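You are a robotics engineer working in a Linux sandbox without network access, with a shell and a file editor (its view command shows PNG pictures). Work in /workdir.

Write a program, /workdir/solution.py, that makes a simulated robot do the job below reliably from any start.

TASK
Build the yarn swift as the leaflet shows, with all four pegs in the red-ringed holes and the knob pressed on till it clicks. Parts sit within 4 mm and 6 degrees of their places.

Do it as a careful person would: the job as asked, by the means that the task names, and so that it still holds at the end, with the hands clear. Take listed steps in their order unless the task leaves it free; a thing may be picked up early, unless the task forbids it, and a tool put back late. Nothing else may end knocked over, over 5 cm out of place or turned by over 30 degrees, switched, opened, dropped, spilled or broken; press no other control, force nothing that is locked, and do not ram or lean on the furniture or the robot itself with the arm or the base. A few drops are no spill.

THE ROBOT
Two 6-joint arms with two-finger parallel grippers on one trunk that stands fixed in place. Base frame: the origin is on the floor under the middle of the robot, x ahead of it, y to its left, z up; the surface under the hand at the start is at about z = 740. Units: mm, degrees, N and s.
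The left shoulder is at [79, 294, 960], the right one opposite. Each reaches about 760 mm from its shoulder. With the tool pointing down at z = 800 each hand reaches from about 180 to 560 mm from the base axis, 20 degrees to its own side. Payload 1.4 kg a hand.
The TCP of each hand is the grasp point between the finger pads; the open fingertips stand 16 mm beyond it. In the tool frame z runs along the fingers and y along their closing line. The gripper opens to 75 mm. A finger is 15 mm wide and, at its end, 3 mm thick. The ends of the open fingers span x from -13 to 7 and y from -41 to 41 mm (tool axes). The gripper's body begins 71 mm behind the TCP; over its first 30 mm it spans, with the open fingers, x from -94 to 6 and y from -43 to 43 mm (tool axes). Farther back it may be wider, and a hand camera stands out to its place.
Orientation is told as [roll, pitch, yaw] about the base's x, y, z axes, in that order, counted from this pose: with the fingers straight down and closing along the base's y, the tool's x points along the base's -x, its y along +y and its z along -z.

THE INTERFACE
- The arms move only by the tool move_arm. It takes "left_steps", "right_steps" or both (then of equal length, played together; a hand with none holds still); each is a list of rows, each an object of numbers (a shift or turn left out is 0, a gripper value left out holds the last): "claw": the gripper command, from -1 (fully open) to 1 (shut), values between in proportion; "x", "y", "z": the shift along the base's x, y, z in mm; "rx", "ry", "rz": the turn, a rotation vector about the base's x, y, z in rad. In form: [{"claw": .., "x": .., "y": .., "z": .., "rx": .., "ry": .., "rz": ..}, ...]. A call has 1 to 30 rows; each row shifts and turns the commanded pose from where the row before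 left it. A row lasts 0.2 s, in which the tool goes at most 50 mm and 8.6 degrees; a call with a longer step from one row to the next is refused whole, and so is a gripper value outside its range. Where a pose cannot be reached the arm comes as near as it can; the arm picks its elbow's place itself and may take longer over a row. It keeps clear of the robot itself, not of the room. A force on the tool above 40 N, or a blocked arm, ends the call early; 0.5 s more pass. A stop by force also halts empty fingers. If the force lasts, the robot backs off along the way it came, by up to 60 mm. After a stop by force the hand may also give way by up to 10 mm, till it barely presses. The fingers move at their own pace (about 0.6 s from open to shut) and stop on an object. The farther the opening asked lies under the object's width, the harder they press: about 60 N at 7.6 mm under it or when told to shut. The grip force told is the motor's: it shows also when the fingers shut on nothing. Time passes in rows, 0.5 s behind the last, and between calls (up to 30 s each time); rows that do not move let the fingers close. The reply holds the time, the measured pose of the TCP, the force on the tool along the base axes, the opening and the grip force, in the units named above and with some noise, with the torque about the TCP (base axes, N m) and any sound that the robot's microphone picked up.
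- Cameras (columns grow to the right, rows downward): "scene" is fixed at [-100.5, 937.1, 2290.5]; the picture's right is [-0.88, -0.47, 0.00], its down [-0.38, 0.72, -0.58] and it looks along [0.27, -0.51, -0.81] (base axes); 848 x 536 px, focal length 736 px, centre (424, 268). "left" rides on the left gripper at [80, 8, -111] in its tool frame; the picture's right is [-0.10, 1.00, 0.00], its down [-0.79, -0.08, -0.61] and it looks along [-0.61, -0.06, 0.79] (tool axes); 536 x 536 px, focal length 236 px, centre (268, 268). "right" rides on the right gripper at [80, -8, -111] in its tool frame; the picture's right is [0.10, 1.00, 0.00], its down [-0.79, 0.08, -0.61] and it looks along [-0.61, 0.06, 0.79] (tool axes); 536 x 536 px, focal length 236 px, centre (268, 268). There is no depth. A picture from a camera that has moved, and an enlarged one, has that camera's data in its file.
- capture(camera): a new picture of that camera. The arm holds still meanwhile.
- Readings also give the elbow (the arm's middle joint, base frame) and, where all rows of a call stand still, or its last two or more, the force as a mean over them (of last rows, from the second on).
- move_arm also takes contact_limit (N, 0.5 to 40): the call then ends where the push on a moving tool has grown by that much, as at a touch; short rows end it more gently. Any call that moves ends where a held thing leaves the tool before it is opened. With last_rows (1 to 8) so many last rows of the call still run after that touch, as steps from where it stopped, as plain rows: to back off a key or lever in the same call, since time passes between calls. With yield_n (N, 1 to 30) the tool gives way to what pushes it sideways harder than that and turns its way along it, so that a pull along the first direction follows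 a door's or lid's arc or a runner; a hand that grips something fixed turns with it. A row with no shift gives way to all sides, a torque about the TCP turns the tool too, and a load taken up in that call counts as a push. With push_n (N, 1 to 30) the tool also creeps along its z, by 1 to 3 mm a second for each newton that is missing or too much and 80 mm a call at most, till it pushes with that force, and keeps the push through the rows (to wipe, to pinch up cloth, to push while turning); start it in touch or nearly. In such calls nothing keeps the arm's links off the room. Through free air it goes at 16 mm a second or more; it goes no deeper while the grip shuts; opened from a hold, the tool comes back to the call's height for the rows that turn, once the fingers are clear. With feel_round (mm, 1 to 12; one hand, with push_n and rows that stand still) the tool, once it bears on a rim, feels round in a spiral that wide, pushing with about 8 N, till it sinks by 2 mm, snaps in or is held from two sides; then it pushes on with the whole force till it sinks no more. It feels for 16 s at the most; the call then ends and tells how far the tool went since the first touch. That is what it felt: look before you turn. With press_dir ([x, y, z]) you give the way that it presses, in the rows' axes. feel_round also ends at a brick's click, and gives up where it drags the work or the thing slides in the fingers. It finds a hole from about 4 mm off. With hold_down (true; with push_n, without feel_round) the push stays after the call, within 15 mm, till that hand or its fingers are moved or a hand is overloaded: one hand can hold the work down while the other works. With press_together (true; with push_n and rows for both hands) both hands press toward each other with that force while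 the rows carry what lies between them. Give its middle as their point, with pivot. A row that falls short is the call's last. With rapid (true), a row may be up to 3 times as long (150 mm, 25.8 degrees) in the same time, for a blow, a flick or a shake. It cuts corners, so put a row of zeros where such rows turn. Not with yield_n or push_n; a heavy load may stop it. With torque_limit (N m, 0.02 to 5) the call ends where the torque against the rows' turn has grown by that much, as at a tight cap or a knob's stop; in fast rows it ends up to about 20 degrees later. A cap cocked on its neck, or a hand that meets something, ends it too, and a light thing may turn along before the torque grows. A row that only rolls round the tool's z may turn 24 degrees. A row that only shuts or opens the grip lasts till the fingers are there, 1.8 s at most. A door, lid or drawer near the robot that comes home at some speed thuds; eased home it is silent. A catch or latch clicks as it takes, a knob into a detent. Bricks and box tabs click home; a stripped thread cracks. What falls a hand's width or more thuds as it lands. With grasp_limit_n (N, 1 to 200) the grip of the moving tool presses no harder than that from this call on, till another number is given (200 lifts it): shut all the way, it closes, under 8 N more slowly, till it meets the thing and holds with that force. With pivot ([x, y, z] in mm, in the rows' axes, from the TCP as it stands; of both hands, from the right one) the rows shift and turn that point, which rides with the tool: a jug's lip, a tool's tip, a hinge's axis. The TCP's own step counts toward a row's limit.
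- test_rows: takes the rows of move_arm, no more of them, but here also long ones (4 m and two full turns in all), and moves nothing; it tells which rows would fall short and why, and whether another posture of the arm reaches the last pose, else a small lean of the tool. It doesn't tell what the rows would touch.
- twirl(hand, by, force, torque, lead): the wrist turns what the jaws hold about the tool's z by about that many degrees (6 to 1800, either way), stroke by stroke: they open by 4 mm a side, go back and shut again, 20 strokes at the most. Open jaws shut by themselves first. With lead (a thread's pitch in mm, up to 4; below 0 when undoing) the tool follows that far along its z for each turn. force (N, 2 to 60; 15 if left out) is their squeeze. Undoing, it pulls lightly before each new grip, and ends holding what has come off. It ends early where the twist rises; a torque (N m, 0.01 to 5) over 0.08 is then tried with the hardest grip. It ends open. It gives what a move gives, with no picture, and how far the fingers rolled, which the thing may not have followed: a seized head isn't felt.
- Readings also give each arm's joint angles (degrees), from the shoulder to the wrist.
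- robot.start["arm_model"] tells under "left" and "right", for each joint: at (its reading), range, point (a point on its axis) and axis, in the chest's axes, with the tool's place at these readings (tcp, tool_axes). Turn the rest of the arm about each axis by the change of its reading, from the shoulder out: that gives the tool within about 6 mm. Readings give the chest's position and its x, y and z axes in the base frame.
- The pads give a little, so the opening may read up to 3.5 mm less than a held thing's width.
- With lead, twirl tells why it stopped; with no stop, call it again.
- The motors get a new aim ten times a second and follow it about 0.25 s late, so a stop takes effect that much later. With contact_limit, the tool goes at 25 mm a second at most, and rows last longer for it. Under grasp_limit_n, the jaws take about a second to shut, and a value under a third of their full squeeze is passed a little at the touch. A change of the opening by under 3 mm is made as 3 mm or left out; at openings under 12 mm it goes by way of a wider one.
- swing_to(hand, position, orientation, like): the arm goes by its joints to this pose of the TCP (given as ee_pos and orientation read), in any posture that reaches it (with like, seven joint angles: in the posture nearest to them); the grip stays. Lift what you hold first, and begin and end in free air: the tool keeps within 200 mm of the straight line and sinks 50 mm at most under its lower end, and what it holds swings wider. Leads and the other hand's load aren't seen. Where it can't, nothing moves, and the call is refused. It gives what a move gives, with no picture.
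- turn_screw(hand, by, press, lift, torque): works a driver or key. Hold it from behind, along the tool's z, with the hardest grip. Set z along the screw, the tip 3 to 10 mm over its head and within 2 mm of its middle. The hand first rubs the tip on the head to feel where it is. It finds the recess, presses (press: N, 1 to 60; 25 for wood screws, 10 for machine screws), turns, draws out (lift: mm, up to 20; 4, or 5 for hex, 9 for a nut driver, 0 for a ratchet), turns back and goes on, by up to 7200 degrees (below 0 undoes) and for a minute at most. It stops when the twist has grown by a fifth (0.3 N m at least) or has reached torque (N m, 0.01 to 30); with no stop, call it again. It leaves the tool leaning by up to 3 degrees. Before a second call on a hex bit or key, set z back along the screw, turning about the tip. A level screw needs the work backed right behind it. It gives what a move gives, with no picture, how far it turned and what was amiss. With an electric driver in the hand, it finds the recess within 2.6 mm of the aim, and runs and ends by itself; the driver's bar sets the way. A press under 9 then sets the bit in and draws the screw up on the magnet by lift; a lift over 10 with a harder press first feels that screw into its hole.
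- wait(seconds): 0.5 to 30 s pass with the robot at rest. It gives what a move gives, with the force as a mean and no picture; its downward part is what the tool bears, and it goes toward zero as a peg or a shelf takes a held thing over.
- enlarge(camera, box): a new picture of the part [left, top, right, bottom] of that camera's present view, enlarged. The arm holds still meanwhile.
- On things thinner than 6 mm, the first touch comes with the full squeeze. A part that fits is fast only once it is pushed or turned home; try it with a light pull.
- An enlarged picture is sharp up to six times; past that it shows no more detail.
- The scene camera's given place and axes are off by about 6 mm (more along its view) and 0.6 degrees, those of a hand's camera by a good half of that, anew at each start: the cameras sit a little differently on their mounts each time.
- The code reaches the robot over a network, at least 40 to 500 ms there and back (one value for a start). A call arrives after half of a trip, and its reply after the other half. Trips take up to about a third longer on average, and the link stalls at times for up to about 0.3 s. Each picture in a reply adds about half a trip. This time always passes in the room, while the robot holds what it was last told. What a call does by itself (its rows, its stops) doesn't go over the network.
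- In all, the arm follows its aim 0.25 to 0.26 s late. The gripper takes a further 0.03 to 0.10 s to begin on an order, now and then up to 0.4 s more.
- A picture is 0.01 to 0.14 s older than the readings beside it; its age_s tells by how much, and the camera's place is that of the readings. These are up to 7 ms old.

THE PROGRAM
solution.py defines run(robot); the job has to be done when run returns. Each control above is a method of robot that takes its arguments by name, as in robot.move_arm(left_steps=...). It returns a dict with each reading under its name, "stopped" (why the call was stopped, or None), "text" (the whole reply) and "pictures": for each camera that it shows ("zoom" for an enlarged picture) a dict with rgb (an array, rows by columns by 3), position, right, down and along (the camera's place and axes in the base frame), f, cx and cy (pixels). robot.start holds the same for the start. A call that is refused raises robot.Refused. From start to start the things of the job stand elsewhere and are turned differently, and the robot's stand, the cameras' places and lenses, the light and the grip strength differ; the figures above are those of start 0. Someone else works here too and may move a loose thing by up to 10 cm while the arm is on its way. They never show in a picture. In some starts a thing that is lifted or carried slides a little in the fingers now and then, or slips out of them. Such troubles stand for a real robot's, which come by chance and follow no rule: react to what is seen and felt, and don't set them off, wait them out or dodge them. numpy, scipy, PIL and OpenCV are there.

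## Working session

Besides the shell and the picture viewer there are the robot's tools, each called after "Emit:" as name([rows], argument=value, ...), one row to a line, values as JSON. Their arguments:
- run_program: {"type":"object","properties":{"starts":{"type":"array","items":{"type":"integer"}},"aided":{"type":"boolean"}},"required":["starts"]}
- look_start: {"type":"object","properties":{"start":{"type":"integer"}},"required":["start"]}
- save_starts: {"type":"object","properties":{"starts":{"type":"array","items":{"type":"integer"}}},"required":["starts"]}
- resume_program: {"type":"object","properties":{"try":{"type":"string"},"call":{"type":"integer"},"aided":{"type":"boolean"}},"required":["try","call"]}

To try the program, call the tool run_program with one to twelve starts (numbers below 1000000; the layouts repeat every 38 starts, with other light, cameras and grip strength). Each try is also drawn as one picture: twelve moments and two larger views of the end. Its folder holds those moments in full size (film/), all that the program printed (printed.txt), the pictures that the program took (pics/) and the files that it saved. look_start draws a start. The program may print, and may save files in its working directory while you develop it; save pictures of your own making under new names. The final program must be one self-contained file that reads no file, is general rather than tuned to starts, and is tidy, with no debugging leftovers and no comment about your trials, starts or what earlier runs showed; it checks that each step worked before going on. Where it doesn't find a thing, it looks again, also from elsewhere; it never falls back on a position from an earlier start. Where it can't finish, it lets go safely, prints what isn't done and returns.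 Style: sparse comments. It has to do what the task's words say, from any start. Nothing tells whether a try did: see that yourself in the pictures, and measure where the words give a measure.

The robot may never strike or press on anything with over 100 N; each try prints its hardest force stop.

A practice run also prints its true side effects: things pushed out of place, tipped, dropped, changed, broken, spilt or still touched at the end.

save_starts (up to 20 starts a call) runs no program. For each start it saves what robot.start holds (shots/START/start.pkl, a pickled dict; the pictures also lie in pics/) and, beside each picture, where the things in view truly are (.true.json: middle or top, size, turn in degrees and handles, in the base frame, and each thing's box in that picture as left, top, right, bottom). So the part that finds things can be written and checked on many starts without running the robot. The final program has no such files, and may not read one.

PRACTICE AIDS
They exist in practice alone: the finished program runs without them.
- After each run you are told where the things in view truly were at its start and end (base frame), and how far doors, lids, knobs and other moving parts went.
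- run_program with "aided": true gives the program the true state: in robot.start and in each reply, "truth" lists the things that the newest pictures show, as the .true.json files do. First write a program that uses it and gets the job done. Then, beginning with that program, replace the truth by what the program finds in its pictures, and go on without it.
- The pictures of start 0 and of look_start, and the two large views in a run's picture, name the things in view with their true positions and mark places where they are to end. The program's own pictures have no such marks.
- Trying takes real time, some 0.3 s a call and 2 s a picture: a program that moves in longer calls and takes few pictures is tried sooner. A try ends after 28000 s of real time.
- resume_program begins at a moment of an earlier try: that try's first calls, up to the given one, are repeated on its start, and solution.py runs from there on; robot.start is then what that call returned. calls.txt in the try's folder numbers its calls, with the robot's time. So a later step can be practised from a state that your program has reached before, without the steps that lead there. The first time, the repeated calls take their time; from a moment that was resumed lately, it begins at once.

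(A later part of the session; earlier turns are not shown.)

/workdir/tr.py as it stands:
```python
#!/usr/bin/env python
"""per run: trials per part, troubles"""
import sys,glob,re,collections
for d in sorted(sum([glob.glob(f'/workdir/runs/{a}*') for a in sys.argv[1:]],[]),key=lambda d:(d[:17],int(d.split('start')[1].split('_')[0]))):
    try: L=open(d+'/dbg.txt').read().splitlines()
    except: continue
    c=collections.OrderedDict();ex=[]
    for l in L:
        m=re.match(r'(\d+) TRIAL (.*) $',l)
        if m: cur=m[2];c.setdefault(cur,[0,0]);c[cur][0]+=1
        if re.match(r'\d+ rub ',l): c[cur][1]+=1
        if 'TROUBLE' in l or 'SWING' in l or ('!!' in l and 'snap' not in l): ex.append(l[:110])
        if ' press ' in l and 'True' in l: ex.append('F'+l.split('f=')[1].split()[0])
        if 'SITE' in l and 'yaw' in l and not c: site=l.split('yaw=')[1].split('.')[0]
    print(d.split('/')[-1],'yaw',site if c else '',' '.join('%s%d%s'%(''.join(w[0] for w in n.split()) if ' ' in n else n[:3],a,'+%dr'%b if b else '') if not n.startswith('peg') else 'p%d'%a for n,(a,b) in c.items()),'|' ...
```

```bash
cd /workdir && cat src/60_plan.py src/70_hands.py
```

```text
STEPS = ('lower foot', 'upper foot', 'spindle', 'riser', 'ring', 'lower arm', 'upper arm') + PEGS + ('knob',)
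FEET, ARMS, STANDING = STEPS[:2], STEPS[5:7], PEGS + ('spindle',)
SEATS = {'lower foot': (0, 0), 'upper foot': (0, 90), 'spindle': (4, 0), 'riser': (24, 0), 'ring': (54, 0),
         'lower arm': (62, 45), 'upper arm': (62, 135), 'knob': (82, 0)}
PEG_SEAT = 5.
LEAFLET = pose(rot([0, 29 * DEG, 0]), (205, 0, TABLE_Z))
FINGER_BALLS = np.array([(2, 1, 13, 3), (-4, 1, 12, 3), (2, 2, 5, 4), (-9, 2, 5, 4), (1, 3, -7, 5), (-11, 3, -7, 5),
                         (-22, 3, -8, 5), (-1, 6, -24, 8), (-17, 6, -24, 8), (-34, 6, -26, 8), (-5, 9, -43, 11),
                         (-28, 8, -43, 11), (-50, 6, -45, 10), (-6, 12, -62, 13), (-34, 12, -62, 13),
                         (-60, 10, -64, 13), (-83, 8, -68, 13)], float)
HAND_BALLS = np.array([(x, y, -88, 21) for x in (-8, -44, -78) for y in (-30, 0, 30)] +
                      [(-44, 0, -130, 36), (-44, 0, -175, 40), (-44, 0, -225, 62), (88, 0, -121, 24), (40, 0, -125, 12)], float)


def hand_balls(opening):
    fingers = on_both_fingers(FINGER_BALLS[:, :3], opening).reshape(-1, 3)
    return np.r_[np.c_[fingers, np.tile(FINGER_BALLS[:, 3], 2)], HAND_BALLS]


def part_balls(name, M=np.eye(4)):
    length, width, height = SHAPES[name].size
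    if not SHAPES[name].round:
        r = height / 2
        balls = [(x, y, r, r) for x in np.linspace(r - length / 2 - 2, length / 2 - r + 2, int(length / 16))
                 for y in (r - width / 2, width / 2 - r)]
    elif height > width:
        balls = [(0, 0, z, width / 2) for z in np.linspace(width / 2, height - width / 2, 8)]
    else:
        r = min(height / 2, 8)
        balls = [(*(e[:2] * (width / 2 - r)), z, r) for e in circle(8) for z in {r, height - r}]
    balls = np.array(balls)
    return np.c_[apply(M, balls[:, :3]), balls[:, 3]]


def prism(M, low, high, radius=0.):
    """An obstacle: a box, grown sideways by radius."""
    return M @ flat(*np.add(low, high) / 2), np.subtract(high, low) / 2, radius


def part_prism(name, M):
    length, width, height = SHAPES[name].size
    if SHAPES[name].round:
        return prism(M, (0, 0, 0), (0, 0, height), width / 2)
    return prism(M, (-length / 2, -width / 2, 0), (length / 2, width / 2, height))


def clearance(poses, balls, prisms):
    X = apply(poses, balls[:, :3]).astype('f4')
    best = np.full(X.shape[:-2], 60.)
    reach = norm(balls[:, :3], axis=1).max() + balls[:, 3].max() + 60
    for M, half, radius in prisms:
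        origin = np.maximum(np.abs((poses[..., :3, 3] - M[:3, 3]) @ M[:3, :3]) - half, 0)
        near = norm(origin, axis=-1) < reach + radius
        if near.any():
            d = np.abs((X[near] - M[:3, 3].astype('f4')) @ M[:3, :3].astype('f4')) - half.astype('f4')
            out = np.maximum(d, 0)
            side = np.hypot(out[..., 0], out[..., 1]) - radius
            distance = np.hypot(np.maximum(side, 0), out[..., 2]) + np.minimum(np.maximum(side, d[..., 2]), 0)
            best[near] = np.minimum(best[near], (distance - balls[:, 3]).min(-1))
    return best


def spins(name):
    return pose(rz(np.arange(0, 360, 15 if SHAPES[name].round else 180)))


def grip_width(name):
    return 14. if name in PEGS else SHAPES[name].size[1]


def grips(name):
    """Tool poses in the part's frame, and what each costs."""
    found = []
    for lean in (0, 12, 24, 36, -12):
        T = tool_pose((0, 0, 0), 0, lean)
        if name in STANDING:
            found.append((shifted(T, UP * 65 - apply(T, (-2, 0, 5))), 0, lean))
            continue
        tip = {'ring': 1.5, 'riser': 2.5}.get(name, 3.5)
        T = shifted(T, -apply(T, (-1, 0, 10)))
        T = shifted(T, UP * (tip - apply(T, FINGER[:2])[:, 2].min()))
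        for x in (0,) if SHAPES[name].round else (34, 48, 65, 85, -48, -65, -85):
            found.append((shifted(T, (x, 0, 0)), max(abs(x) - 34, 0) / 40 + 1.5 * (x < 0), lean))
    return np.array([f[0] for f in found]), np.array([f[1] + (f[2] / 25) ** 2 + (f[2] < 0) * .5 for f in found])


def rolled(name, angle):
    """A bar tipped on one long edge, as the fingers tip it when they close on it aslant."""
    return nudged(np.eye(4), np.r_[0, 0, 0, angle * DEG, 0, 0], np.array([0, -np.sign(angle) * grip_width(name) / 2, 0]))


def askew(direction, M):
    """0 for a direction along or across a part at M, 1 for a diagonal one."""
    return np.abs(np.sin(2 * (np.arctan2(direction[..., 1], direction[..., 0]) - yaw_of(M) * DEG)))


class Plan:
    """pick: the tool's pose for taking the part; roll: by how much the part tips then."""

    def __init__(self, cost, arm, pick, roll):
        self.cost, self.arm, self.pick, self.roll = cost, arm, pick, roll


class Planner:
    """Knows where things are and chooses grips, places and routes among them."""

    def __init__(self, rig):
        self.rig, self.things, self.done = rig, {}, []

    def fixed(self):
        base = inv(self.rig.cal.board())
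        shoulders = [prism(base @ flat(*arm.chain.point[0, :2]), (0, 0, 850), (0, 0, 1020), 60) for arm in self.rig.arms.values()]
        return [prism(base, (-100, -420, 795), (160, 420, 855)), prism(LEAFLET, (0, -330, 0), (200, 330, 310))] + shoulders

    def holder(self, name):
        return next((arm for arm in self.rig.arms.values() if arm.holds == name), None)

    def prisms(self, things, *without):
        return self.fixed() + [part_prism(n, M) for n, M in things.items() if n not in without]

    def pose_costs(self, arm, name, grip, M, things, placing, margin=3.):
        """What it costs to hold the part at M by each grip, for each of its like turns."""
        poses = M @ spins(name)[:, None] @ grip
        opening = grip_width(name) + (10 if placing else 14)
        q, spare = arm.joints(poses)
        spare = np.minimum(spare, arm.joints(shifted(poses, UP * (45 if placing else 25)))[1] + 2)
        lowest = apply(poses, on_both_fingers(FINGER[:2], opening).reshape(-1, 3))[..., 2].min(-1)
        ok = (spare > margin) & (lowest > min(M[2, 3], 0) + margin - 3)
        cost = np.full(ok.shape, np.inf)
        if ok.any():
            T, prisms = poses[ok], self.prisms(things, name)
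            room = np.min([clearance(shifted(T, UP * h), hand_balls(opening), prisms) + h / 15 for h in (0, 15, 40, 80)], 0)
            sight = apply(T, [(-80., 0, 100)])[:, 0, :2]
            cost[ok] = np.where(room > margin - 1, (np.maximum(12 - room, 0) / 5) ** 2 + (np.maximum(14 - spare[ok], 0) / 7) ** 2 +
                                (q[ok][:, 5] / 1.6) ** 2 / 2 + np.maximum(np.abs(sight) - BOARD_HALF + 50, 0).sum(1) / 80, np.inf)
            if placing:
                cost[ok] += (np.maximum(46 - (q[ok][:, 2] - arm.chain.straight) / DEG, 0) / 6) ** 2
            if placing and name == 'upper foot':
                cost[ok] += 7 * askew(apply(T, arm.chain.wrist[None])[:, 0] - arm.shoulder(), M)
        return poses, cost

    def bearing(self, name, things):
        """The parts of the swift that this one is stuck on or in."""
        return [n for n in self.done if things[name][2, 3] > 3 and
                clearance(things[name][None], part_balls(name), [part_prism(n, things[n])])[0] < 0]

    def plan(self, name, target=None, things=None):
        """The best way to take the part so that it can be put at target, or None."""
        things = self.things if things is None else things
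        arm = self.holder(name)
        if arm and things[name] is self.things[name]:
            cost = 0 if target is None else self.pose_costs(arm, name, inv(arm.grip)[None], target, things, True, -2)[1].min()
            return Plan(cost, arm, None, 0) if np.isfinite(cost) else None
        grip, own = grips(name)
        above = np.array([shifted(things[name], UP * h) for h in (25, 50, 75)])
        over = [part_prism(n, things[n]) for n in things if n not in [name, 'block'] + self.bearing(name, things)]
        if clearance(above, part_balls(name), over).min() < 3:
            return None
        best, onward = None, {}
        for roll in (0,) if SHAPES[name].round else (0, 9, -9, 17, -17):
            extra = abs(roll) / 3
            for arm in self.rig.arms.values() if best is None or best.cost > extra + 5 else ():
                poses, pick = self.pose_costs(arm, name, grip, things[name] @ rolled(name, roll), things, False)
                cost = own + pick.min(0) + extra
                if target is not None and np.isfinite(cost).any():
                    if arm not in onward:
                        onward[arm] = self.pose_costs(arm, name, grip, target, things, True)[1].min(0)
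                    cost += onward[arm]
                k = cost.argmin()
                if cost[k] < (best.cost if best else np.inf):
                    best = Plan(cost[k], arm, poses[pick[:, k].argmin(), k], roll)
        return best

    def relay(self, peg, target, holes, things):
        """The index of the hole in which one hand can best leave the peg for the other to take it on to target, or None."""
        legs = [(self.plan(peg, M, things), self.plan(peg, target, dict(things, **{peg: M}))) for M in holes]
        return min(((a.cost + b.cost, k) for k, (a, b) in enumerate(legs) if a and b), default=(0, None))[1]

    def layout(self, site):
        """Every part's pose in the finished swift; the pegs go from the far holes to the near ones."""
        seats = {name: site @ flat(0, 0, z, turn) for name, (z, turn) in SEATS.items()}
        holes = [seats[arm] @ flat(s * RED_HOLE, 0, PEG_SEAT) for arm in ARMS for s in (1, -1)]
        holes.sort(key=lambda M: -norm(M[:2, 3] - self.things['block'][:2, 3] + [400, 0]))
        return dict(seats, **dict(zip(PEGS, holes)))

    def in_the_way(self, site, things):
        """The loose parts that lie where the swift goes, or that it would shut in."""
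        seats, found = self.layout(site), []
        for name in (n for n in STEPS[1:] if n not in self.done + list(STANDING) and things[n][2, 3] < 10 and not self.holder(n)):
            earlier = {n: seats[n] for n in STEPS[:STEPS.index(name)]}
            feet = [part_prism(n, seats[n]) for n in FEET if n in earlier]
            if clearance(things[name][None], part_balls(name), feet)[0] < 9:
                found.append(name)
            elif not self.plan(name, seats[name], dict(things, **earlier)) and self.plan(name, None, things):
                found.append(name)
        return found

    def site_cost(self, site):
        seats, things = self.layout(site), dict(self.things)
        moved = self.in_the_way(site, things)
        cost = sum(8. if name in ARMS else 4. for name in moved)
        for name in moved:
            del things[name]
        for name in STEPS:
            if name in things and not (name == 'lower foot' and site is things[name]):
                plan = self.plan(name, seats[name], things)
                if plan:
                    cost += plan.cost + 3 * (name == 'lower foot')
                else:
                    cost += 12 if name == PEGS[0] and self.relay(name, seats[name], [seats[n] for n in PEGS[1:]], things) is not None else 60
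            things[name] = seats[name]
        return cost

    def choose_site(self):
        """A place for the lower foot that both hands reach and that few parts have to make way for, and the moves to it."""
        base, here = inv(self.rig.cal.board()), self.things['lower foot']
        sites = [here] + [flat(*apply(base, (x, y, 746))[:2], 0, turn) for x in range(370, 461, 15)
                          for y in range(-120, 101, 20) for turn in range(0, 180, 5)]
        poses = np.array(sites)
        where = (self.rig.cal.board() @ poses)[:, :2, 3]
        left, right = [norm(where - arm.chain.point[0, :2], axis=1) for arm in self.rig.arms.values()]
        cost = np.maximum(left - 460, 0) / 12 + np.maximum(right - 430, 0) / 12 + np.maximum(400 - where[:, 0], 0) / 15
        cost += np.maximum(np.abs(poses[:, 0, 3]) - 70, 0) / 8 + 2. * (np.arange(len(poses)) > 0)
        cost += 4 * askew(poses[:, :3, 3] - self.rig.arms['left'].shoulder(), poses)
        feet = np.r_[part_balls(FEET[0]), part_balls(FEET[1], flat(0, 0, 0, 90))]
        arms = np.concatenate([part_balls(n, flat(0, 0, *SEATS[n])) for n in ARMS])
        for name, M in self.things.items():
            if name in STEPS[1:2] + STEPS[3:7] + ('knob', 'block'):
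                room = clearance(poses, part_balls(FEET[0]) if name == FEET[1] else feet, [part_prism(name, M)])
                cost += (room < 10) * (100 if name == 'block' else 8 if name in ARMS else 4) + np.clip(25 - room, 0, 15) / 15
        room = clearance(poses, arms, self.fixed() + [part_prism(n, self.things[n]) for n in PEGS])
        cost += np.maximum(45 - room, 0) / 10 + 100 * (room < 12)
        tried, costs = [], []
        for k in np.argsort(cost):
            if all(norm(gap(poses[k], poses[j]) * [1, 1, 0, 0, 0, 100]) > 30 for j in tried):
                tried.append(k)
                costs.append(self.site_cost(sites[k]) + cost[k] / 2)
                while len(tried) >= 20 and min(costs) < 25 + len(tried):
                    best = np.argmin(costs)
                    try:
                        return sites[tried[best]], self.clearing(sites[tried[best]])
                    except Failed:
                        costs[best] = np.inf
            if len(tried) > 90:
                break
        raise Failed('no room for the swift')

    def clearing(self, site):
        """The moves that free the site and bring the lower foot there."""
        things, moves = dict(self.things), []
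        for name in self.in_the_way(site, things):
            things[name] = self.free_spot(name, site, things)
            moves.append((name, things[name]))
        if not self.done and site is not things[FEET[0]]:
            if not self.plan(FEET[0], site, things):
                raise Failed('no hand can move the lower foot')
            moves.append((FEET[0], site))
        return moves

    def free_spot(self, name, site, things):
        """A place on the board from which the part can go on the swift when its turn comes."""
        seats, here = self.layout(site), things[name]
        later = dict(things, **{n: seats[n] for n in STEPS[:STEPS.index(name)]})
        turns = [0] if SHAPES[name].round else yaw_of(here) + np.arange(-90, 90, 15)
        spots = np.array([flat(x, y, 0, turn) for x in range(-150, 151, 20)
                          for y in range(-440, 441, 20) for turn in turns])
        room = np.minimum(*[clearance(spots, part_balls(name), self.prisms(t, name)) for t in (things, later)])
        cost = norm(gap(spots, here) * [1, 1, 0, 0, 0, 150], axis=1) / 100 + np.maximum(40 - room, 0) / 6
        cost += np.maximum(330 - norm(spots[:, :2, 3] - site[:2, 3], axis=1), 0) / 40
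        cost += np.maximum(np.abs(spots[:, 0, 3]) - 110, 0) / 20
        tried, best = [], (np.inf, None)
        for k in (k for k in np.argsort(cost) if room[k] > 14):
            if all(norm(gap(spots[k], spots[j]) * [1, 1, 0, 0, 0, 150]) > 35 for j in tried):
                tried.append(k)
                onward = self.plan(name, seats[name], dict(later, **{name: spots[k]}))
                there = onward and self.plan(name, spots[k], things)
                if there and cost[k] + onward.cost + there.cost < best[0]:
                    best = cost[k] + onward.cost + there.cost, spots[k]
            if len(tried) >= (12 if best[1] is not None else 60):
                break
        if best[1] is None:
            raise Failed(f'no free place for the {name}')
        return best[1]

    def plan_swing(self, turn):
        """The arm, the swift's arm and the grip on it for swinging the arms by turn."""
        best = (np.inf, None)
        grips = np.array([shifted(tool_pose((x, 0, 16), 0, lean), UP * abs(lean) / 12) for lean in (0, 12, 24, -12)
                          for x in (-205, -110, -85, 85, 110, 205)])
        swung = {n: flat(*self.things['spindle'][:2, 3], 0, turn) @ shifted(M, -self.things['spindle'][:3, 3] * [1, 1, 0])
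                 for n, M in self.things.items() if n in ARMS + PEGS}
        for arm in self.rig.arms.values():
            for name in ARMS:
                cost = sum(self.pose_costs(arm, name, grips, things[name], things, False)[1]
                           for things in (self.things, dict(self.things, **swung))) + 200 / np.abs(grips[:, 0, 3])
                i, k = np.unravel_index(cost.argmin(), cost.shape)
                if cost[i, k] < best[0]:
                    best = cost[i, k], (arm, name, spins(name)[i] @ grips[k])
        if best[1] is None:
            raise Failed('no hand can swing the arms')
        return best[1]

    def route(self, arm, goal, opening=None):
        """Joint paths up, over and down to the tool pose goal that keep clear of everything."""
        balls, start = hand_balls(max(arm.opening, opening or 0)), arm.tool()
        if arm.holds:
            balls = np.r_[balls, part_balls(arm.holds, arm.grip)]
        other = next(a for a in self.rig.arms.values() if a is not arm)
        prisms = self.prisms(self.things, arm.holds) + [prism(other.tool(), (-100, -60, -290), (110, 60, 16)),
                                                        prism(flat(0, 0), (-900, -900, -50), (900, 900, 0))]
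        low = [(apply(T, balls[:, :3])[:, 2] - balls[:, 3]).min() for T in (start, goal)]
        random, best = self.rig.random, (np.inf, None)
        for detours in (0, 6, 40):
            for level in (0, 35, 55, 85, 115, 145, 175, 205):
                up, down = [arm.line(T, shifted(T, UP * max(level - z, 0))) for T, z in zip((start, goal), low)]
                rooms = [clearance(arm.tool(qs), balls, prisms) for qs in (up, down)]
                if any(room[1:].min() < min(1, room[0] - 1) for room in rooms):
                    continue
                for _ in range(max(detours, 1)):
                    a, b = up[-1], down[-1]
                    via = a + (b - a) * .5
                    if detours:
                        middle = arm.tool(a + (b - a) * random.uniform())
                        via = arm.joints(nudged(middle, random.normal(size=6) * [60, 60, 30, 0, 0, .4]))[0]
                    over = np.concatenate([np.linspace(p, q, int(np.abs(q - p).max() / (2.5 * DEG)) + 2)
                                           for p, q in ((a, via), (via, b))])
                    tools = arm.tool(over)
                    room = clearance(tools, balls, prisms).min()
                    cost = norm(np.diff(tools[:, :3, 3], axis=0), axis=1).sum() + 12 * (len(up) + len(down)) + level / 4
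                    cost += 40 * max(24 - room, 0)
                    if room > 7 and cost < best[0]:
                        best = cost, (up, over, down[::-1]), room
            if best[1] is not None and best[2] > 16:
                break
        if best[1] is None:
            raise Failed(f'no clear way for the {arm.hand} arm')
        return best[1]


IN_BLOCK = dict(zip(STANDING, ((-100, 0, 7), (-50, 0, 7), (50, 0, 7), (100, 0, 7), (0, 0, 5))))
UPRIGHT = np.array([2, 2, .1, 1, 1, 1])
# x, y to the hand's own side, yaw and lean of the tool, high over the table
PARKED = (250, 500, 35, 0)
SURVEYS = (((330, 430, 15, 0), (470, 410, -10, 12), (440, 120, -20, 12), (330, 130, -45, 0)),
           ((330, 560, 45, 0), (540, 300, 10, 15), (400, 260, -60, 0), (300, 30, -25, -10)))
GOOD, FAIR = .66, .48


class Lost(Failed):
    def __init__(self, name):
        super().__init__(f'the {name} is not where it was')


def levelled(M, z):
    return flat(*M[:2, 3], z, yaw_of(M))


def in_frame(spread, M):
    """The information matrix of spreads that are given along the axes of M."""
    R = np.kron(np.eye(2), M[:3, :3])
    return R @ np.diag((np.array(spread) * ([1] * 3 + [DEG] * 3)) ** -2.) @ R.T


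def framing(name, M):
    """The point and the span for an enlarged picture of the part."""
    size = SHAPES[name].size
    return (apply(M, UP * size[2] * .4), 170) if SHAPES[name].round else (None, None)


def around(name, M):
    """Poses to start a search from, the nearest first."""
    shifts = np.r_[np.zeros((1, 3)), circle(6) * 6, circle(12) * 12]
    return [shifted(M, d) @ flat(0, 0, 0, turn) for d in shifts for turn in ((0,) if SHAPES[name].round else (0, 4, -4))]


class Hands(Planner):
    """Looks at parts, takes them, carries them and lets them go."""

    def solids(self, *without):
        return [placed(s, M) for n, M in self.things.items() if n not in without for s in SHAPES[n].solids]

    def high_pose(self, arm, x, y, yaw, lean):
        side = 1 if arm.hand == 'left' else -1
        return inv(self.rig.cal.board()) @ tool_pose((x, side * y, 968 + 25 * (ARMS[1] in self.done)), side * yaw, lean)

    def look_around(self, places):
        """Pictures from above by each empty hand."""
        views = []
        for arm in self.rig.arms.values():
            self.park(arm)
        for arm in (a for a in self.rig.arms.values() if not a.holds):
            own, first = [], not self.rig.cal.views[arm.hand]
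            for place in places:
                self.fly(arm, self.high_pose(arm, *place))
                own.append(arm.look())
                dbg('survey', own[-1], located=own[-1].info is not None)
            located = [view for view in own if view.info is not None]
            if first:
                arm.find_fingers(own)
                self.find_board(arm, located)
            self.park(arm)
            views += located
        return views

    def find_board(self, arm, views):
        """The grid repeats, so the board's outline has to tell which of its squares the views show."""
        if not views:
            raise Failed('cannot find the board')
        middle = Survey(views).board_middle()
        dbg('middle', None, middle=middle)
        self.rig.cal.recentre(arm.hand, middle)
        arm.fix = np.zeros(6)
        for view in views:
            view.C = shifted(view.C, -middle)
            view.screens = arm.screens(view.C)

    def fly(self, arm, goal):
        if self.things:
            self.travel(arm, goal)
        else:
            arm.move(goal, speed=200)

    def travel(self, arm, goal, opening=None):
        up, over, down = self.route(arm, goal, opening)
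        if norm(gap(arm.tool(up[-1]), arm.tool())[:3]) > 12:
            arm.follow(up[1:], 130)
        arm.follow(np.r_[over, down], 190, opening)

    def park(self, arm):
        goal = self.high_pose(arm, *PARKED)
        if norm(gap(goal, arm.tool())[:3]) > 40:
            self.fly(arm, goal)

    def make_way(self, arm):
        for other in self.rig.arms.values():
            if other is not arm:
                self.park(other)

    def measure(self, name, views, spread, start=None, reach=2.5):
        start = self.things[name] if start is None else start
        return fit(SHAPES[name], start, spread, views, self.solids(name), reach)

    def search(self, name, views, spread, starts):
        """The fit from the first start, or, if that is poor, the best one in the newest view from any start."""
        best = self.measure(name, views, spread, starts[0], 3)
        for start in starts:
            if best.support > GOOD or best.count < 12:
                break
            found = self.measure(name, views[-1:], spread, start, 4)
            if found.support > best.support + .04 and found.count > 20:
                best = found
        return best

    def expected(self, name):
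        """Where a loose part should be, and how free it is there."""
        M = self.things[name]
        floor = IN_BLOCK[name][2] if name in STANDING else ground(M[:3, 3])
        if tilt_of(M) > 1.5 + 2 * (name in STANDING) or abs(M[2, 3] - floor) > 2.5:
            return M, FREE
        return levelled(M, floor), UPRIGHT if name in STANDING else LEVEL

    def update_loose(self, name, views):
        M, spread = self.expected(name)
        found = self.search(name, views, spread, around(name, M))
        dbg('loose ' + name, views[-1], found, moved=gap(found.M, M) * [1, 1, 1, 57, 57, 57])
        if found.support < FAIR or found.count < 25:
            raise Lost(name)
        self.things[name] = found.M

    def update_held(self, arm, view):
        """Measures how the part sits in the fingers, in which it may have slid or turned."""
        name, T = arm.holds, view.C @ inv(arm.eye)
        M = self.things[name] = T @ arm.grip
        found = self.measure(name, [view], in_frame([.7, .2, .2, .3, 1, .3], T), reach=1.5)
        slides = [(drop, turn) for drop in (0, 5, 11, -5) for turn in (0, -6, 6, -13, 13, -22, 22)]
        for k, (drop, turn) in enumerate(slides):
            if k and found.support > GOOD:
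                break
            start = nudged(M, np.r_[-UP * drop, T[:3, 1] * turn * DEG], apply(T, UP * 10))
            slid = self.measure(name, [view], in_frame([3, .3, 3, .4, 4, .4], T), start, 3.)
            if slid.support > found.support + .04 and slid.count > .6 * found.count:
                found = slid
        dbg('held ' + name, view, found, moved=gap(inv(T) @ found.M, arm.grip) * [1, 1, 1, 57, 57, 57], n=k)
        self.things[name], arm.grip = found.M, inv(T) @ found.M

    def sight(self, arm):
        if arm.opening < grip_width(arm.holds) - 5:
            raise Failed(f'the {arm.holds} has slipped out')
        view = arm.look(*framing(arm.holds, shifted(arm.held(), -UP * 20)))
        self.update_held(arm, view)
        return view

    def take(self, name, target):
        plan = self.plan(name, target)
        if plan is None:
            raise Failed(f'no hand can take the {name}')
        arm, grip = plan.arm, inv(self.things[name]) @ plan.pick
        dbg('take ' + name, None, hand=arm.hand, cost=plan.cost, roll=plan.roll)
        self.make_way(arm)
        above = apply(self.things[name], UP * SHAPES[name].size[2])[2] - plan.pick[2, 3] + 20
        self.travel(arm, shifted(plan.pick, UP * (above + 16)), grip_width(name) + 14 + 4 * (name in PEGS) + abs(plan.roll) / 3)
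        arm.rest()
        views = [arm.look(*framing(name, self.things[name]))]
        self.update_loose(name, views)
        goal = self.things[name] @ grip
        dbg('over', None, err=gap(arm.tool(), goal) * [1, 1, 1, 57, 57, 57])
        arm.move(shifted(goal, UP * (above + 3)), speed=55)
        arm.settle(shifted(goal, UP * (above + 3)), 3.5, 2)
        arm.move(goal, speed=55)
        allowed = [2.5, 1.8, 4] if name in STANDING else [2.5, 4, 2] if SHAPES[name].round else [6, 4, 2.5]
        for attempt in range(4):
            views.append(arm.look(*framing(name, self.things[name])))
            self.update_loose(name, views[-2:])
            goal = self.things[name] @ grip
            miss = gap(inv(goal) @ arm.tool(), np.eye(4))
            dbg('at grip', None, miss=miss * [1, 1, 1, 57, 57, 57])
            if (np.abs(miss) < np.array(allowed + [.035, .035, .05]) * (1 + attempt / 3)).all():
                break
            arm.settle(goal, 1.3, 2)
        else:
            raise Failed(f'the hand does not get round the {name}')
        arm.claw(0)
        dbg('shut', None, opening=arm.opening)
        if not -4.5 < arm.opening - grip_width(name) < 3:
            raise Failed(f'the fingers missed the {name}')
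        view = arm.look(*framing(name, self.things[name]))
        centred = shifted(self.things[name] @ rolled(name, plan.roll), arm.tool()[:3, 1] * miss[1])
        found = self.measure(name, [view], [2, 2, .15 + abs(plan.roll) / 6, 1, 1, 2], centred, 3)
        dbg('gripped', view, found, moved=gap(found.M, self.things[name]) * [1, 1, 1, 57, 57, 57], grip=(inv(arm.tool()) @ found.M)[:3, 3])
        arm.holds, arm.grip = name, inv(arm.tool()) @ found.M
        arm.move(shifted(arm.tool(), UP * 28), speed=45, free=False)
        return arm

    def holding(self, name, target):
        """The arm that holds the part so that it can go to target. Whatever else is held is put aside first."""
        for arm in self.rig.arms.values():
            if arm.holds and (arm.holds != name or not self.plan(name, target)):
                self.put_aside(arm)
        return self.holder(name) or self.take(name, target)

    def put_aside(self, arm):
        self.set_down(arm, self.free_spot(arm.holds, levelled(self.things[FEET[0]], 0), self.things))

    def facing(self, arm, target):
        """The like turn of target at which the hand holds the part best."""
        name = arm.holds
        cost = self.pose_costs(arm, name, inv(arm.grip)[None], target, self.things, True, -2)[1]
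        if not np.isfinite(cost.min()):
            raise Failed(f'the hand cannot bring the {name} to its place')
        return spins(name)[cost[:, 0].argmin()]

    def carry(self, arm, M):
        self.make_way(arm)
        self.travel(arm, M @ inv(arm.grip))
        arm.rest()
        return self.sight(arm)

    def bring(self, arm, M, speed=40, free=True):
        arm.move(M @ inv(arm.grip), speed=speed, free=free)

    def let_go(self, arm):
        name, self.things[arm.holds], arm.holds = arm.holds, arm.held(), None
        arm.relax()
        arm.claw(grip_width(name) + 11 + 4 * (name in PEGS))
        top = apply(self.things[name], UP * SHAPES[name].size[2])[2]
        arm.move(shifted(arm.tool(), UP * (top + 32 - arm.tool()[2, 3])), speed=60)

    def set_down(self, arm, spot):
        name, goal = arm.holds, spot @ self.facing(arm, spot)
        self.carry(arm, shifted(goal, UP * 22))
        for extra in (1.5, 5):
            self.bring(arm, shifted(goal, -UP * extra), free=False)
            dbg('lowered', None, miss=gap(arm.held(), goal) * [1, 1, 1, 57, 57, 57])
            if arm.held()[2, 3] < goal[2, 3] + 2:
                break
        self.let_go(arm)
        self.things[name] = levelled(self.things[name], goal[2, 3])
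        self.update_loose(name, [arm.look(*framing(name, self.things[name]))])

    def shift(self, name, spot):
        self.set_down(self.holding(name, spot), spot)
```

```bash
cd /workdir && python tr.py 017; cat lg.sh; grep -n -i "knob" runs/017_start8/dbg.txt | head -40 | cut -c1-220
```

```text
017_start4 yaw 115 uf2 spi1 ris1 rin1 la1 ua2+2r p1 p1 p1 p1 kno1 | F18 | 446 SWING turn=-2.18 hand=left name=upper arm x=-205.00
017_start6 yaw 80 uf3 spi1 ris1 rin1 la1+4r ua1+2r p1 p1 p1 p1 kno1 | F14
017_start8 yaw 60 uf1 spi1 ris1 rin1 la1 ua1+3r p1 p1 p1 p1 kno144 | 510 TROUBLE e=the knob does not go in | 676 TROUBLE e=the knob does not go in | 835 TROUBLE e=the knob does not go in | 986 TROUBLE e=the knob does not go in | 1126 TROUBLE e=the knob does not go in | 1252 TROUBLE e=the knob does not go in
017_start11 yaw 115 uf2 spi1 ris1 rin1 la1 ua2+3r p1 p1 p1 p1 kno1 | F18
017_start13 yaw 75 uf2 spi2 ris1 rin1 la1 ua1 p1 p1 p1 p1 kno1 | F18
017_start17 yaw 50 uf1 | 84 !! text=right joints allow a turn about the tool's z of: [120.0, -120.0] | stops so far: 1, the hardest at  | 84 TROUBLE e=the right arm stopped short: stopped in row 8 (right hand): the force on the tool passed its limi | 88 !! text=right joints allow a turn about the tool's z of: [120.0, -120.0] | stops so far: 2, the hardest at  | 89 !! text=right joints allow a turn about the tool's z of: [120.0, -120.0] | stops so far: 3, the hardest at  | 89 TROUBLE e=the right arm stopped short: stopped in row 5 (right hand): the force on the tool passed its limi | 93 !! text=right joints allow a turn about the tool's z of: [120.0, -120.0] | stops so far: 4, the hardest at 
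017_start22 yaw 110 uf4 spi1 ris1 rin1 la2+6r ua1 p1 p1 p1 p1 kno1 | F18
017_start23 yaw 25 uf4 spi1 ris1 rin1 la1+1r ua1+4r p1 p1 p1 p1 kno1 | F14
#!/usr/bin/env python
import sys,re
a=sys.argv
for l in open(f'/workdir/runs/{a[1]}/dbg.txt'):
    c=l.split()[0] if l.strip() else ''
    if c.isdigit() and int(a[2])<=int(c)<=int(a[3]) and not(len(a)>4 and a[4] and re.search(a[4],l)):
        l=re.sub(r' slid=.*','',l.rstrip());l=re.sub(r'-?0\.00\b','0',l);l=re.sub(r'(?<![0-9])0\.','.',l);print(l[:int(a[5]) if len(a)>5 else 130])
37:20 candidate knob at=[9.27 452.75 0.00] yaw=0.00 sup=0.80 score=0.80
38:20 candidate knob at=[-217.34 235.39 -4.79] yaw=0.32 sup=0.39 score=0.39
39:20 candidate knob at=[-232.71 -369.19 -6.00] yaw=-0.00 sup=0.31 score=0.31
406:357 take knob hand=left cost=2.13 roll=0
408:362 loose knob v362 sup 0.81/138 moved=[-0.01 -0.58 0.01 0.00 -0.01 -0.00]
410:366 loose knob v366 sup 0.81/272 moved=[0.01 -0.03 -0.01 -0.00 -0.00 0.00]
412:369 loose knob v369 sup 0.81/269 moved=[0.00 -0.01 -0.02 -0.00 0.00 -0.00]
414:372 loose knob v372 sup 0.81/269 moved=[0.02 0.02 -0.01 -0.00 -0.01 0.00]
418:376 TRIAL knob 
420:378 held knob v378 sup 0.81/103 moved=[0.03 -0.06 -0.05 -0.06 0.10 0.01] n=1
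423:380 held knob v380 sup 0.78/103 moved=[0.00 0.02 -0.03 0.02 -0.01 -0.00] n=1
430:384 held knob v384 sup 0.80/103 moved=[0.05 0.00 -0.02 0.01 0.11 -0.00] n=1
434:386 held knob v386 sup 0.81/103 moved=[0.03 0.00 -0.02 0.01 0.04 -0.00] n=1
436:386 DEPTH knob rim=11.00 miss=[0.11 0.63 10.97 0.40 -0.40 -0.32] own=[-0.49 0.41]
437:387 TRIAL knob 
439:389 held knob v389 sup 0.82/103 moved=[-0.01 -0.03 -0.02 -0.01 -0.09 0.00] n=1
442:391 held knob v391 sup 0.80/103 moved=[-0.01 0.02 -0.02 0.01 0.03 -0.00] n=1
446:393 held knob v393 sup 0.81/103 moved=[0.01 0.01 -0.01 0.01 -0.01 -0.00] n=1
448:393 DEPTH knob rim=10.99 miss=[-0.12 -0.11 10.91 -0.52 -0.71 0.07] own=[0.03 -0.16]
449:394 TRIAL knob 
451:396 held knob v396 sup 0.81/103 moved=[0.02 -0.03 -0.01 -0.03 -0.04 0.01] n=1
454:398 held knob v398 sup 0.80/103 moved=[-0.01 0.02 0.00 0.01 0.03 -0.00] n=1
463:404 held knob v404 sup 0.81/103 moved=[0.01 0.00 -0.01 -0.01 -0.00 0.00] n=1
467:406 held knob v406 sup 0.79/103 moved=[0.00 0.01 -0.00 0.02 0.05 -0.01] n=1
469:406 DEPTH knob rim=11.00 miss=[0.29 -0.24 10.90 -0.53 -0.95 0.38] own=[0.35 0.14]
470:407 TRIAL knob 
472:409 held knob v409 sup 0.83/103 moved=[0.02 -0.04 -0.01 -0.03 -0.01 0.01] n=1
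475:411 held knob v411 sup 0.81/103 moved=[-0.02 0.02 -0.00 -0.01 -0.06 0.00] n=1
479:413 held knob v413 sup 0.79/103 moved=[0.02 0.00 -0.01 -0.01 0.03 0.00] n=1
481:413 DEPTH knob rim=11.00 miss=[-0.12 -0.15 10.96 -0.32 -0.68 0.04] own=[0.07 -0.18]
482:414 TRIAL knob 
484:416 held knob v416 sup 0.82/103 moved=[0.01 -0.02 -0.00 0.00 0.02 -0.00] n=1
487:418 held knob v418 sup 0.81/103 moved=[-0.01 0.02 -0.00 0.02 0.01 -0.00] n=1
492:420 held knob v420 sup 0.81/103 moved=[0.02 -0.01 0.00 -0.02 0.04 0.00] n=1
496:422 held knob v422 sup 0.80/103 moved=[-0.01 0.01 -0.00 0.01 0.02 -0.00] n=1
498:422 DEPTH knob rim=11.00 miss=[-0.33 -0.00 10.98 -0.18 -0.56 -0.06] own=[-0.17 -0.29]
499:423 TRIAL knob 
501:425 held knob v425 sup 0.82/103 moved=[-0.02 -0.03 0.01 -0.02 -0.01 0.00] n=1
504:427 held knob v427 sup 0.81/103 moved=[0.02 0.03 -0.01 0.01 -0.00 -0.00] n=1
511:431 held knob v431 sup 0.79/103 moved=[0.00 0.01 -0.01 0.00 -0.03 -0.00] n=1
```

```bash
cd /workdir && ./lg.sh 017_start8 340 393 "xx" 150 | head -70; grep -n "spindle v" runs/017_start8/dbg.txt | cut -c1-120 | head -30
```

```text
342 TRIAL peg 4
343 rest moved=[-.11 -.04 -.05 -.03 .07 0] bias=[-.02 .01 -.11 .03 -.01 -.01] stick=[.31 1.43 .85 .79 .64 .75]
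344 held peg 4 v344 sup .81/155 moved=[.07 -.11 .05 .06 .08 0] n=1
344 arms upper arm v344 sup .84/321 moved=[-.48 .72 .16 .57 .45 -.87] z=61.97 tilt=.61
346 held peg 4 v346 sup .79/156 moved=[.01 -.06 .01 .01 .02 0] n=1
346 arms upper arm v346 sup .84/294 moved=[0 -.01 .04 .23 .07 -.03] z=62.01 tilt=.85
346 hover error=[-1.15 1.70 0] height=2.90 tilt=.20
346 trim error=[-1.15 1.70 0] height=2.90 change=[-.13 -.45 0] trail=[.93 .66 .75]
347 trim error=[2.13 2.40 0] height=2.19 change=[-.55 .05 0] trail=[.67 .76 .75]
348 trim error=[.46 -.18 0] height=2.09 change=[-.02 .11 0] trail=[.68 .76 .75]
349 held peg 4 v349 sup .79/155 moved=[.01 -.04 .02 .05 .02 0] n=1
349 arms upper arm v349 sup .84/594 moved=[.04 -.09 0 -.24 -.08 -.01] z=62.01 tilt=.59
349 hover error=[.18 -.18 0] height=3.09 tilt=.67
349 aligned parts=[.03 .25 0]
351 held peg 4 v351 sup .78/141 moved=[-.25 -.01 .04 .03 -.12 0] n=1
351 arms upper arm v351 sup .83/284 moved=[-.06 .11 .04 .18 .16 -.25] z=62.05 tilt=.82
351 DEPTH peg 4 rim=13.00 miss=[.97 .33 3.78 .56 .26 .06] own=[.32 -.98]
353 held peg 4 v353 sup .78/110 moved=[-.18 -.03 .03 .03 -.09 0] n=1
353 arms upper arm v353 sup .84/272 moved=[.01 -.04 -.01 .16 -.11 -.02] z=62.04 tilt=.92
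353 DEPTH peg 4 rim=13.00 miss=[1.21 -.24 -.43 -.04 .14 -.24] own=[-.26 -1.20]
357 arms upper arm v357 sup .84/431 moved=[-.06 .16 .01 .56 .25 -.07] z=62.05 tilt=1.54
357 built peg 4 v357 sup .79/274 miss=[.96 -.36 -.23 .04 -.17 0]
357 take knob hand=left cost=2.13 roll=0
361 rest moved=[-.11 -.03 -.06 -.14 .02 -.02] bias=[-.07 0 .10 .08 .04 -.02] stick=[.34 1.22 .95 .85 .60 .66]
362 loose knob v362 sup .81/138 moved=[-.01 -.58 .01 0 -.01 0]
362 over err=[5.10 10.07 46.34 1.26 -1.62 .46]
366 loose knob v366 sup .81/272 moved=[.01 -.03 -.01 0 0 0]
366 at grip miss=[.44 1.14 -3.03 -.32 -.19 -.23]
369 loose knob v369 sup .81/269 moved=[0 -.01 -.02 0 0 0]
369 at grip miss=[1.69 -.87 2.68 .29 .28 -.20]
372 loose knob v372 sup .81/269 moved=[.02 .02 -.01 0 -.01 0]
372 at grip miss=[1.68 -.95 2.37 .29 .29 -.20]
373 shut opening=26.80
374 gripped v374 sup .82/94 moved=[-.01 -.73 .03 .02 .02 0] grip=[-.71 .19 17.99]
376 TRIAL knob
377 rest moved=[-.09 -.02 .09 -.07 -.09 -.04] bias=[-.07 -.11 -.12 .11 .02 -.01] stick=[.32 1.39 .76 .68 .60 .66]
378 held knob v378 sup .81/103 moved=[.03 -.06 -.05 -.06 .10 .01] n=1
378 stand v378 sup .80/158 moved=[.04 .25 -.01 .01 .01 -.01]
378 spindle v378 sup .49/59 tilt=.25
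380 held knob v380 sup .78/103 moved=[0 .02 -.03 .02 -.01 0] n=1
380 stand v380 sup .80/159 moved=[-.02 0 -.03 .02 0 -.01]
380 hover error=[-.11 1.93 0] height=4.63 tilt=.13
380 trim error=[-.11 1.93 0] height=4.63 change=[.23 .49 0] trail=[.82 .59 .66]
381 trim error=[-.30 .57 0] height=4.86 change=[.12 .10 0] trail=[.90 .67 .66]
382 trim error=[.69 -.40 0] height=4.80 change=[-.17 0 0] trail=[.82 .66 .66]
383 trim error=[-.17 .11 0] height=4.95 change=[.04 0 0] trail=[.82 .66 .66]
384 held knob v384 sup .80/103 moved=[.05 0 -.02 .01 .11 0] n=1
384 stand v384 sup .80/320 moved=[.04 -.04 -.05 .03 .01 0]
384 hover error=[.26 -.71 0] height=4.56 tilt=.66
384 aligned parts=[.57 .49 0]
386 held knob v386 sup .81/103 moved=[.03 0 -.02 .01 .04 0] n=1
386 stand v386 sup .80/163 moved=[.01 -.05 -.04 .02 -.01 -.01]
386 DEPTH knob rim=11.00 miss=[.11 .63 10.97 .40 -.40 -.32] own=[-.49 .41]
387 TRIAL knob
388 rest moved=[.04 .05 .08 0 .07 -.05] bias=[-.05 -.05 .04 .01 .02 -.02] stick=[.32 1.39 .80 .71 .60 .66]
389 held knob v389 sup .82/103 moved=[-.01 -.03 -.02 -.01 -.09 0] n=1
389 stand v389 sup .80/168 moved=[-.01 .05 -.02 .01 0 .02]
389 spindle v389 sup .52/62 tilt=.26
391 held knob v391 sup .80/103 moved=[-.01 .02 -.02 .01 .03 0] n=1
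391 stand v391 sup .80/160 moved=[.03 -.05 -.03 .01 0 -.04]
391 hover error=[.33 .19 0] height=5.44 tilt=.17
391 aligned parts=[.20 .33 0]
393 held knob v393 sup .81/103 moved=[.01 .01 -.01 .01 -.01 0] n=1
393 stand v393 sup .80/162 moved=[-.05 -.02 -.04 .02 0 .01]
393 DEPTH knob rim=10.99 miss=[-.12 -.11 10.91 -.52 -.71 .07] own=[.03 -.16]
88:69 loose spindle v69 sup 0.74/187 moved=[0.62 0.83 -0.00 0.08 -0.36 0.00]
90:72 loose spindle v72 sup 0.75/373 moved=[0.60 0.08 0.01 0.11 -0.68 0.00]
96:79 held spindle v79 sup 0.73/157 moved=[1.15 -0.34 -0.06 0.26 1.31 -0.12] n=1
98:81 held spindle v81 sup 0.71/153 moved=[0.15 -0.10 -0.06 0.09 0.17 -0.04] n=1
110:90 held spindle v90 sup 0.72/151 moved=[0.04 -0.03 0.00 0.06 0.09 -0.03] n=1
114:92 held spindle v92 sup 0.70/120 moved=[0.04 -0.01 -0.00 0.01 0.05 -0.01] n=1
117:94 held spindle v94 sup 0.69/104 moved=[0.06 -0.03 -0.02 0.01 0.01 -0.01] n=1
120:96 held spindle v96 sup 0.70/102 moved=[0.02 -0.00 -0.03 -0.00 0.03 0.00] n=1
123:98 held spindle v98 sup 0.71/96 moved=[0.06 -0.02 -0.00 0.02 0.03 -0.01] n=1
127:102 built spindle v102 sup 0.73/173 miss=[-0.46 0.52 0.13 0.02 0.05 0.00]
140:117 spindle v117 sup 0.70/142 tilt=0.29
181:154 spindle v154 sup 0.72/101 tilt=0.14
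207:184 spindle v184 sup 0.00/0 tilt=0.00
235:217 spindle v217 sup 0.00/0 tilt=0.00
422:378 spindle v378 sup 0.49/59 tilt=0.25
441:389 spindle v389 sup 0.52/62 tilt=0.26
453:396 spindle v396 sup 0.48/64 tilt=0.11
474:409 spindle v409 sup 0.46/64 tilt=0.13
486:416 spindle v416 sup 0.49/64 tilt=0.10
503:425 spindle v425 sup 0.49/62 tilt=0.05
522:436 spindle v436 sup 0.49/64 tilt=0.03
545:448 spindle v448 sup 0.50/64 tilt=0.07
572:465 spindle v465 sup 0.44/62 tilt=0.02
602:481 spindle v481 sup 0.49/64 tilt=0.04
621:492 spindle v492 sup 0.47/64 tilt=0.04
633:499 spindle v499 sup 0.48/64 tilt=0.04
671:528 spindle v528 sup 0.55/56 tilt=0.14
690:539 spindle v539 sup 0.50/62 tilt=0.18
716:554 spindle v554 sup 0.50/64 tilt=0.09
728:561 spindle v561 sup 0.52/64 tilt=0.04
```

```bash
cd /workdir && python sh.py 017_start8 378 384 386 393 -n 2 -s 600 && cat sh.py | head -50
```

```text
from dev import *
import argparse
p=argparse.ArgumentParser();p.add_argument('d');p.add_argument('calls',nargs='*',type=int);p.add_argument('-t');p.add_argument('-c',action='store_true');p.add_argument('-s',type=int,default=500);p.add_argument('-n',type=int,default=3)
a=p.parse_args();log,notes=load('runs/'+a.d);show(log,notes,a.calls,tag=a.t,crop=a.c,size=a.s,cols=a.n)
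```

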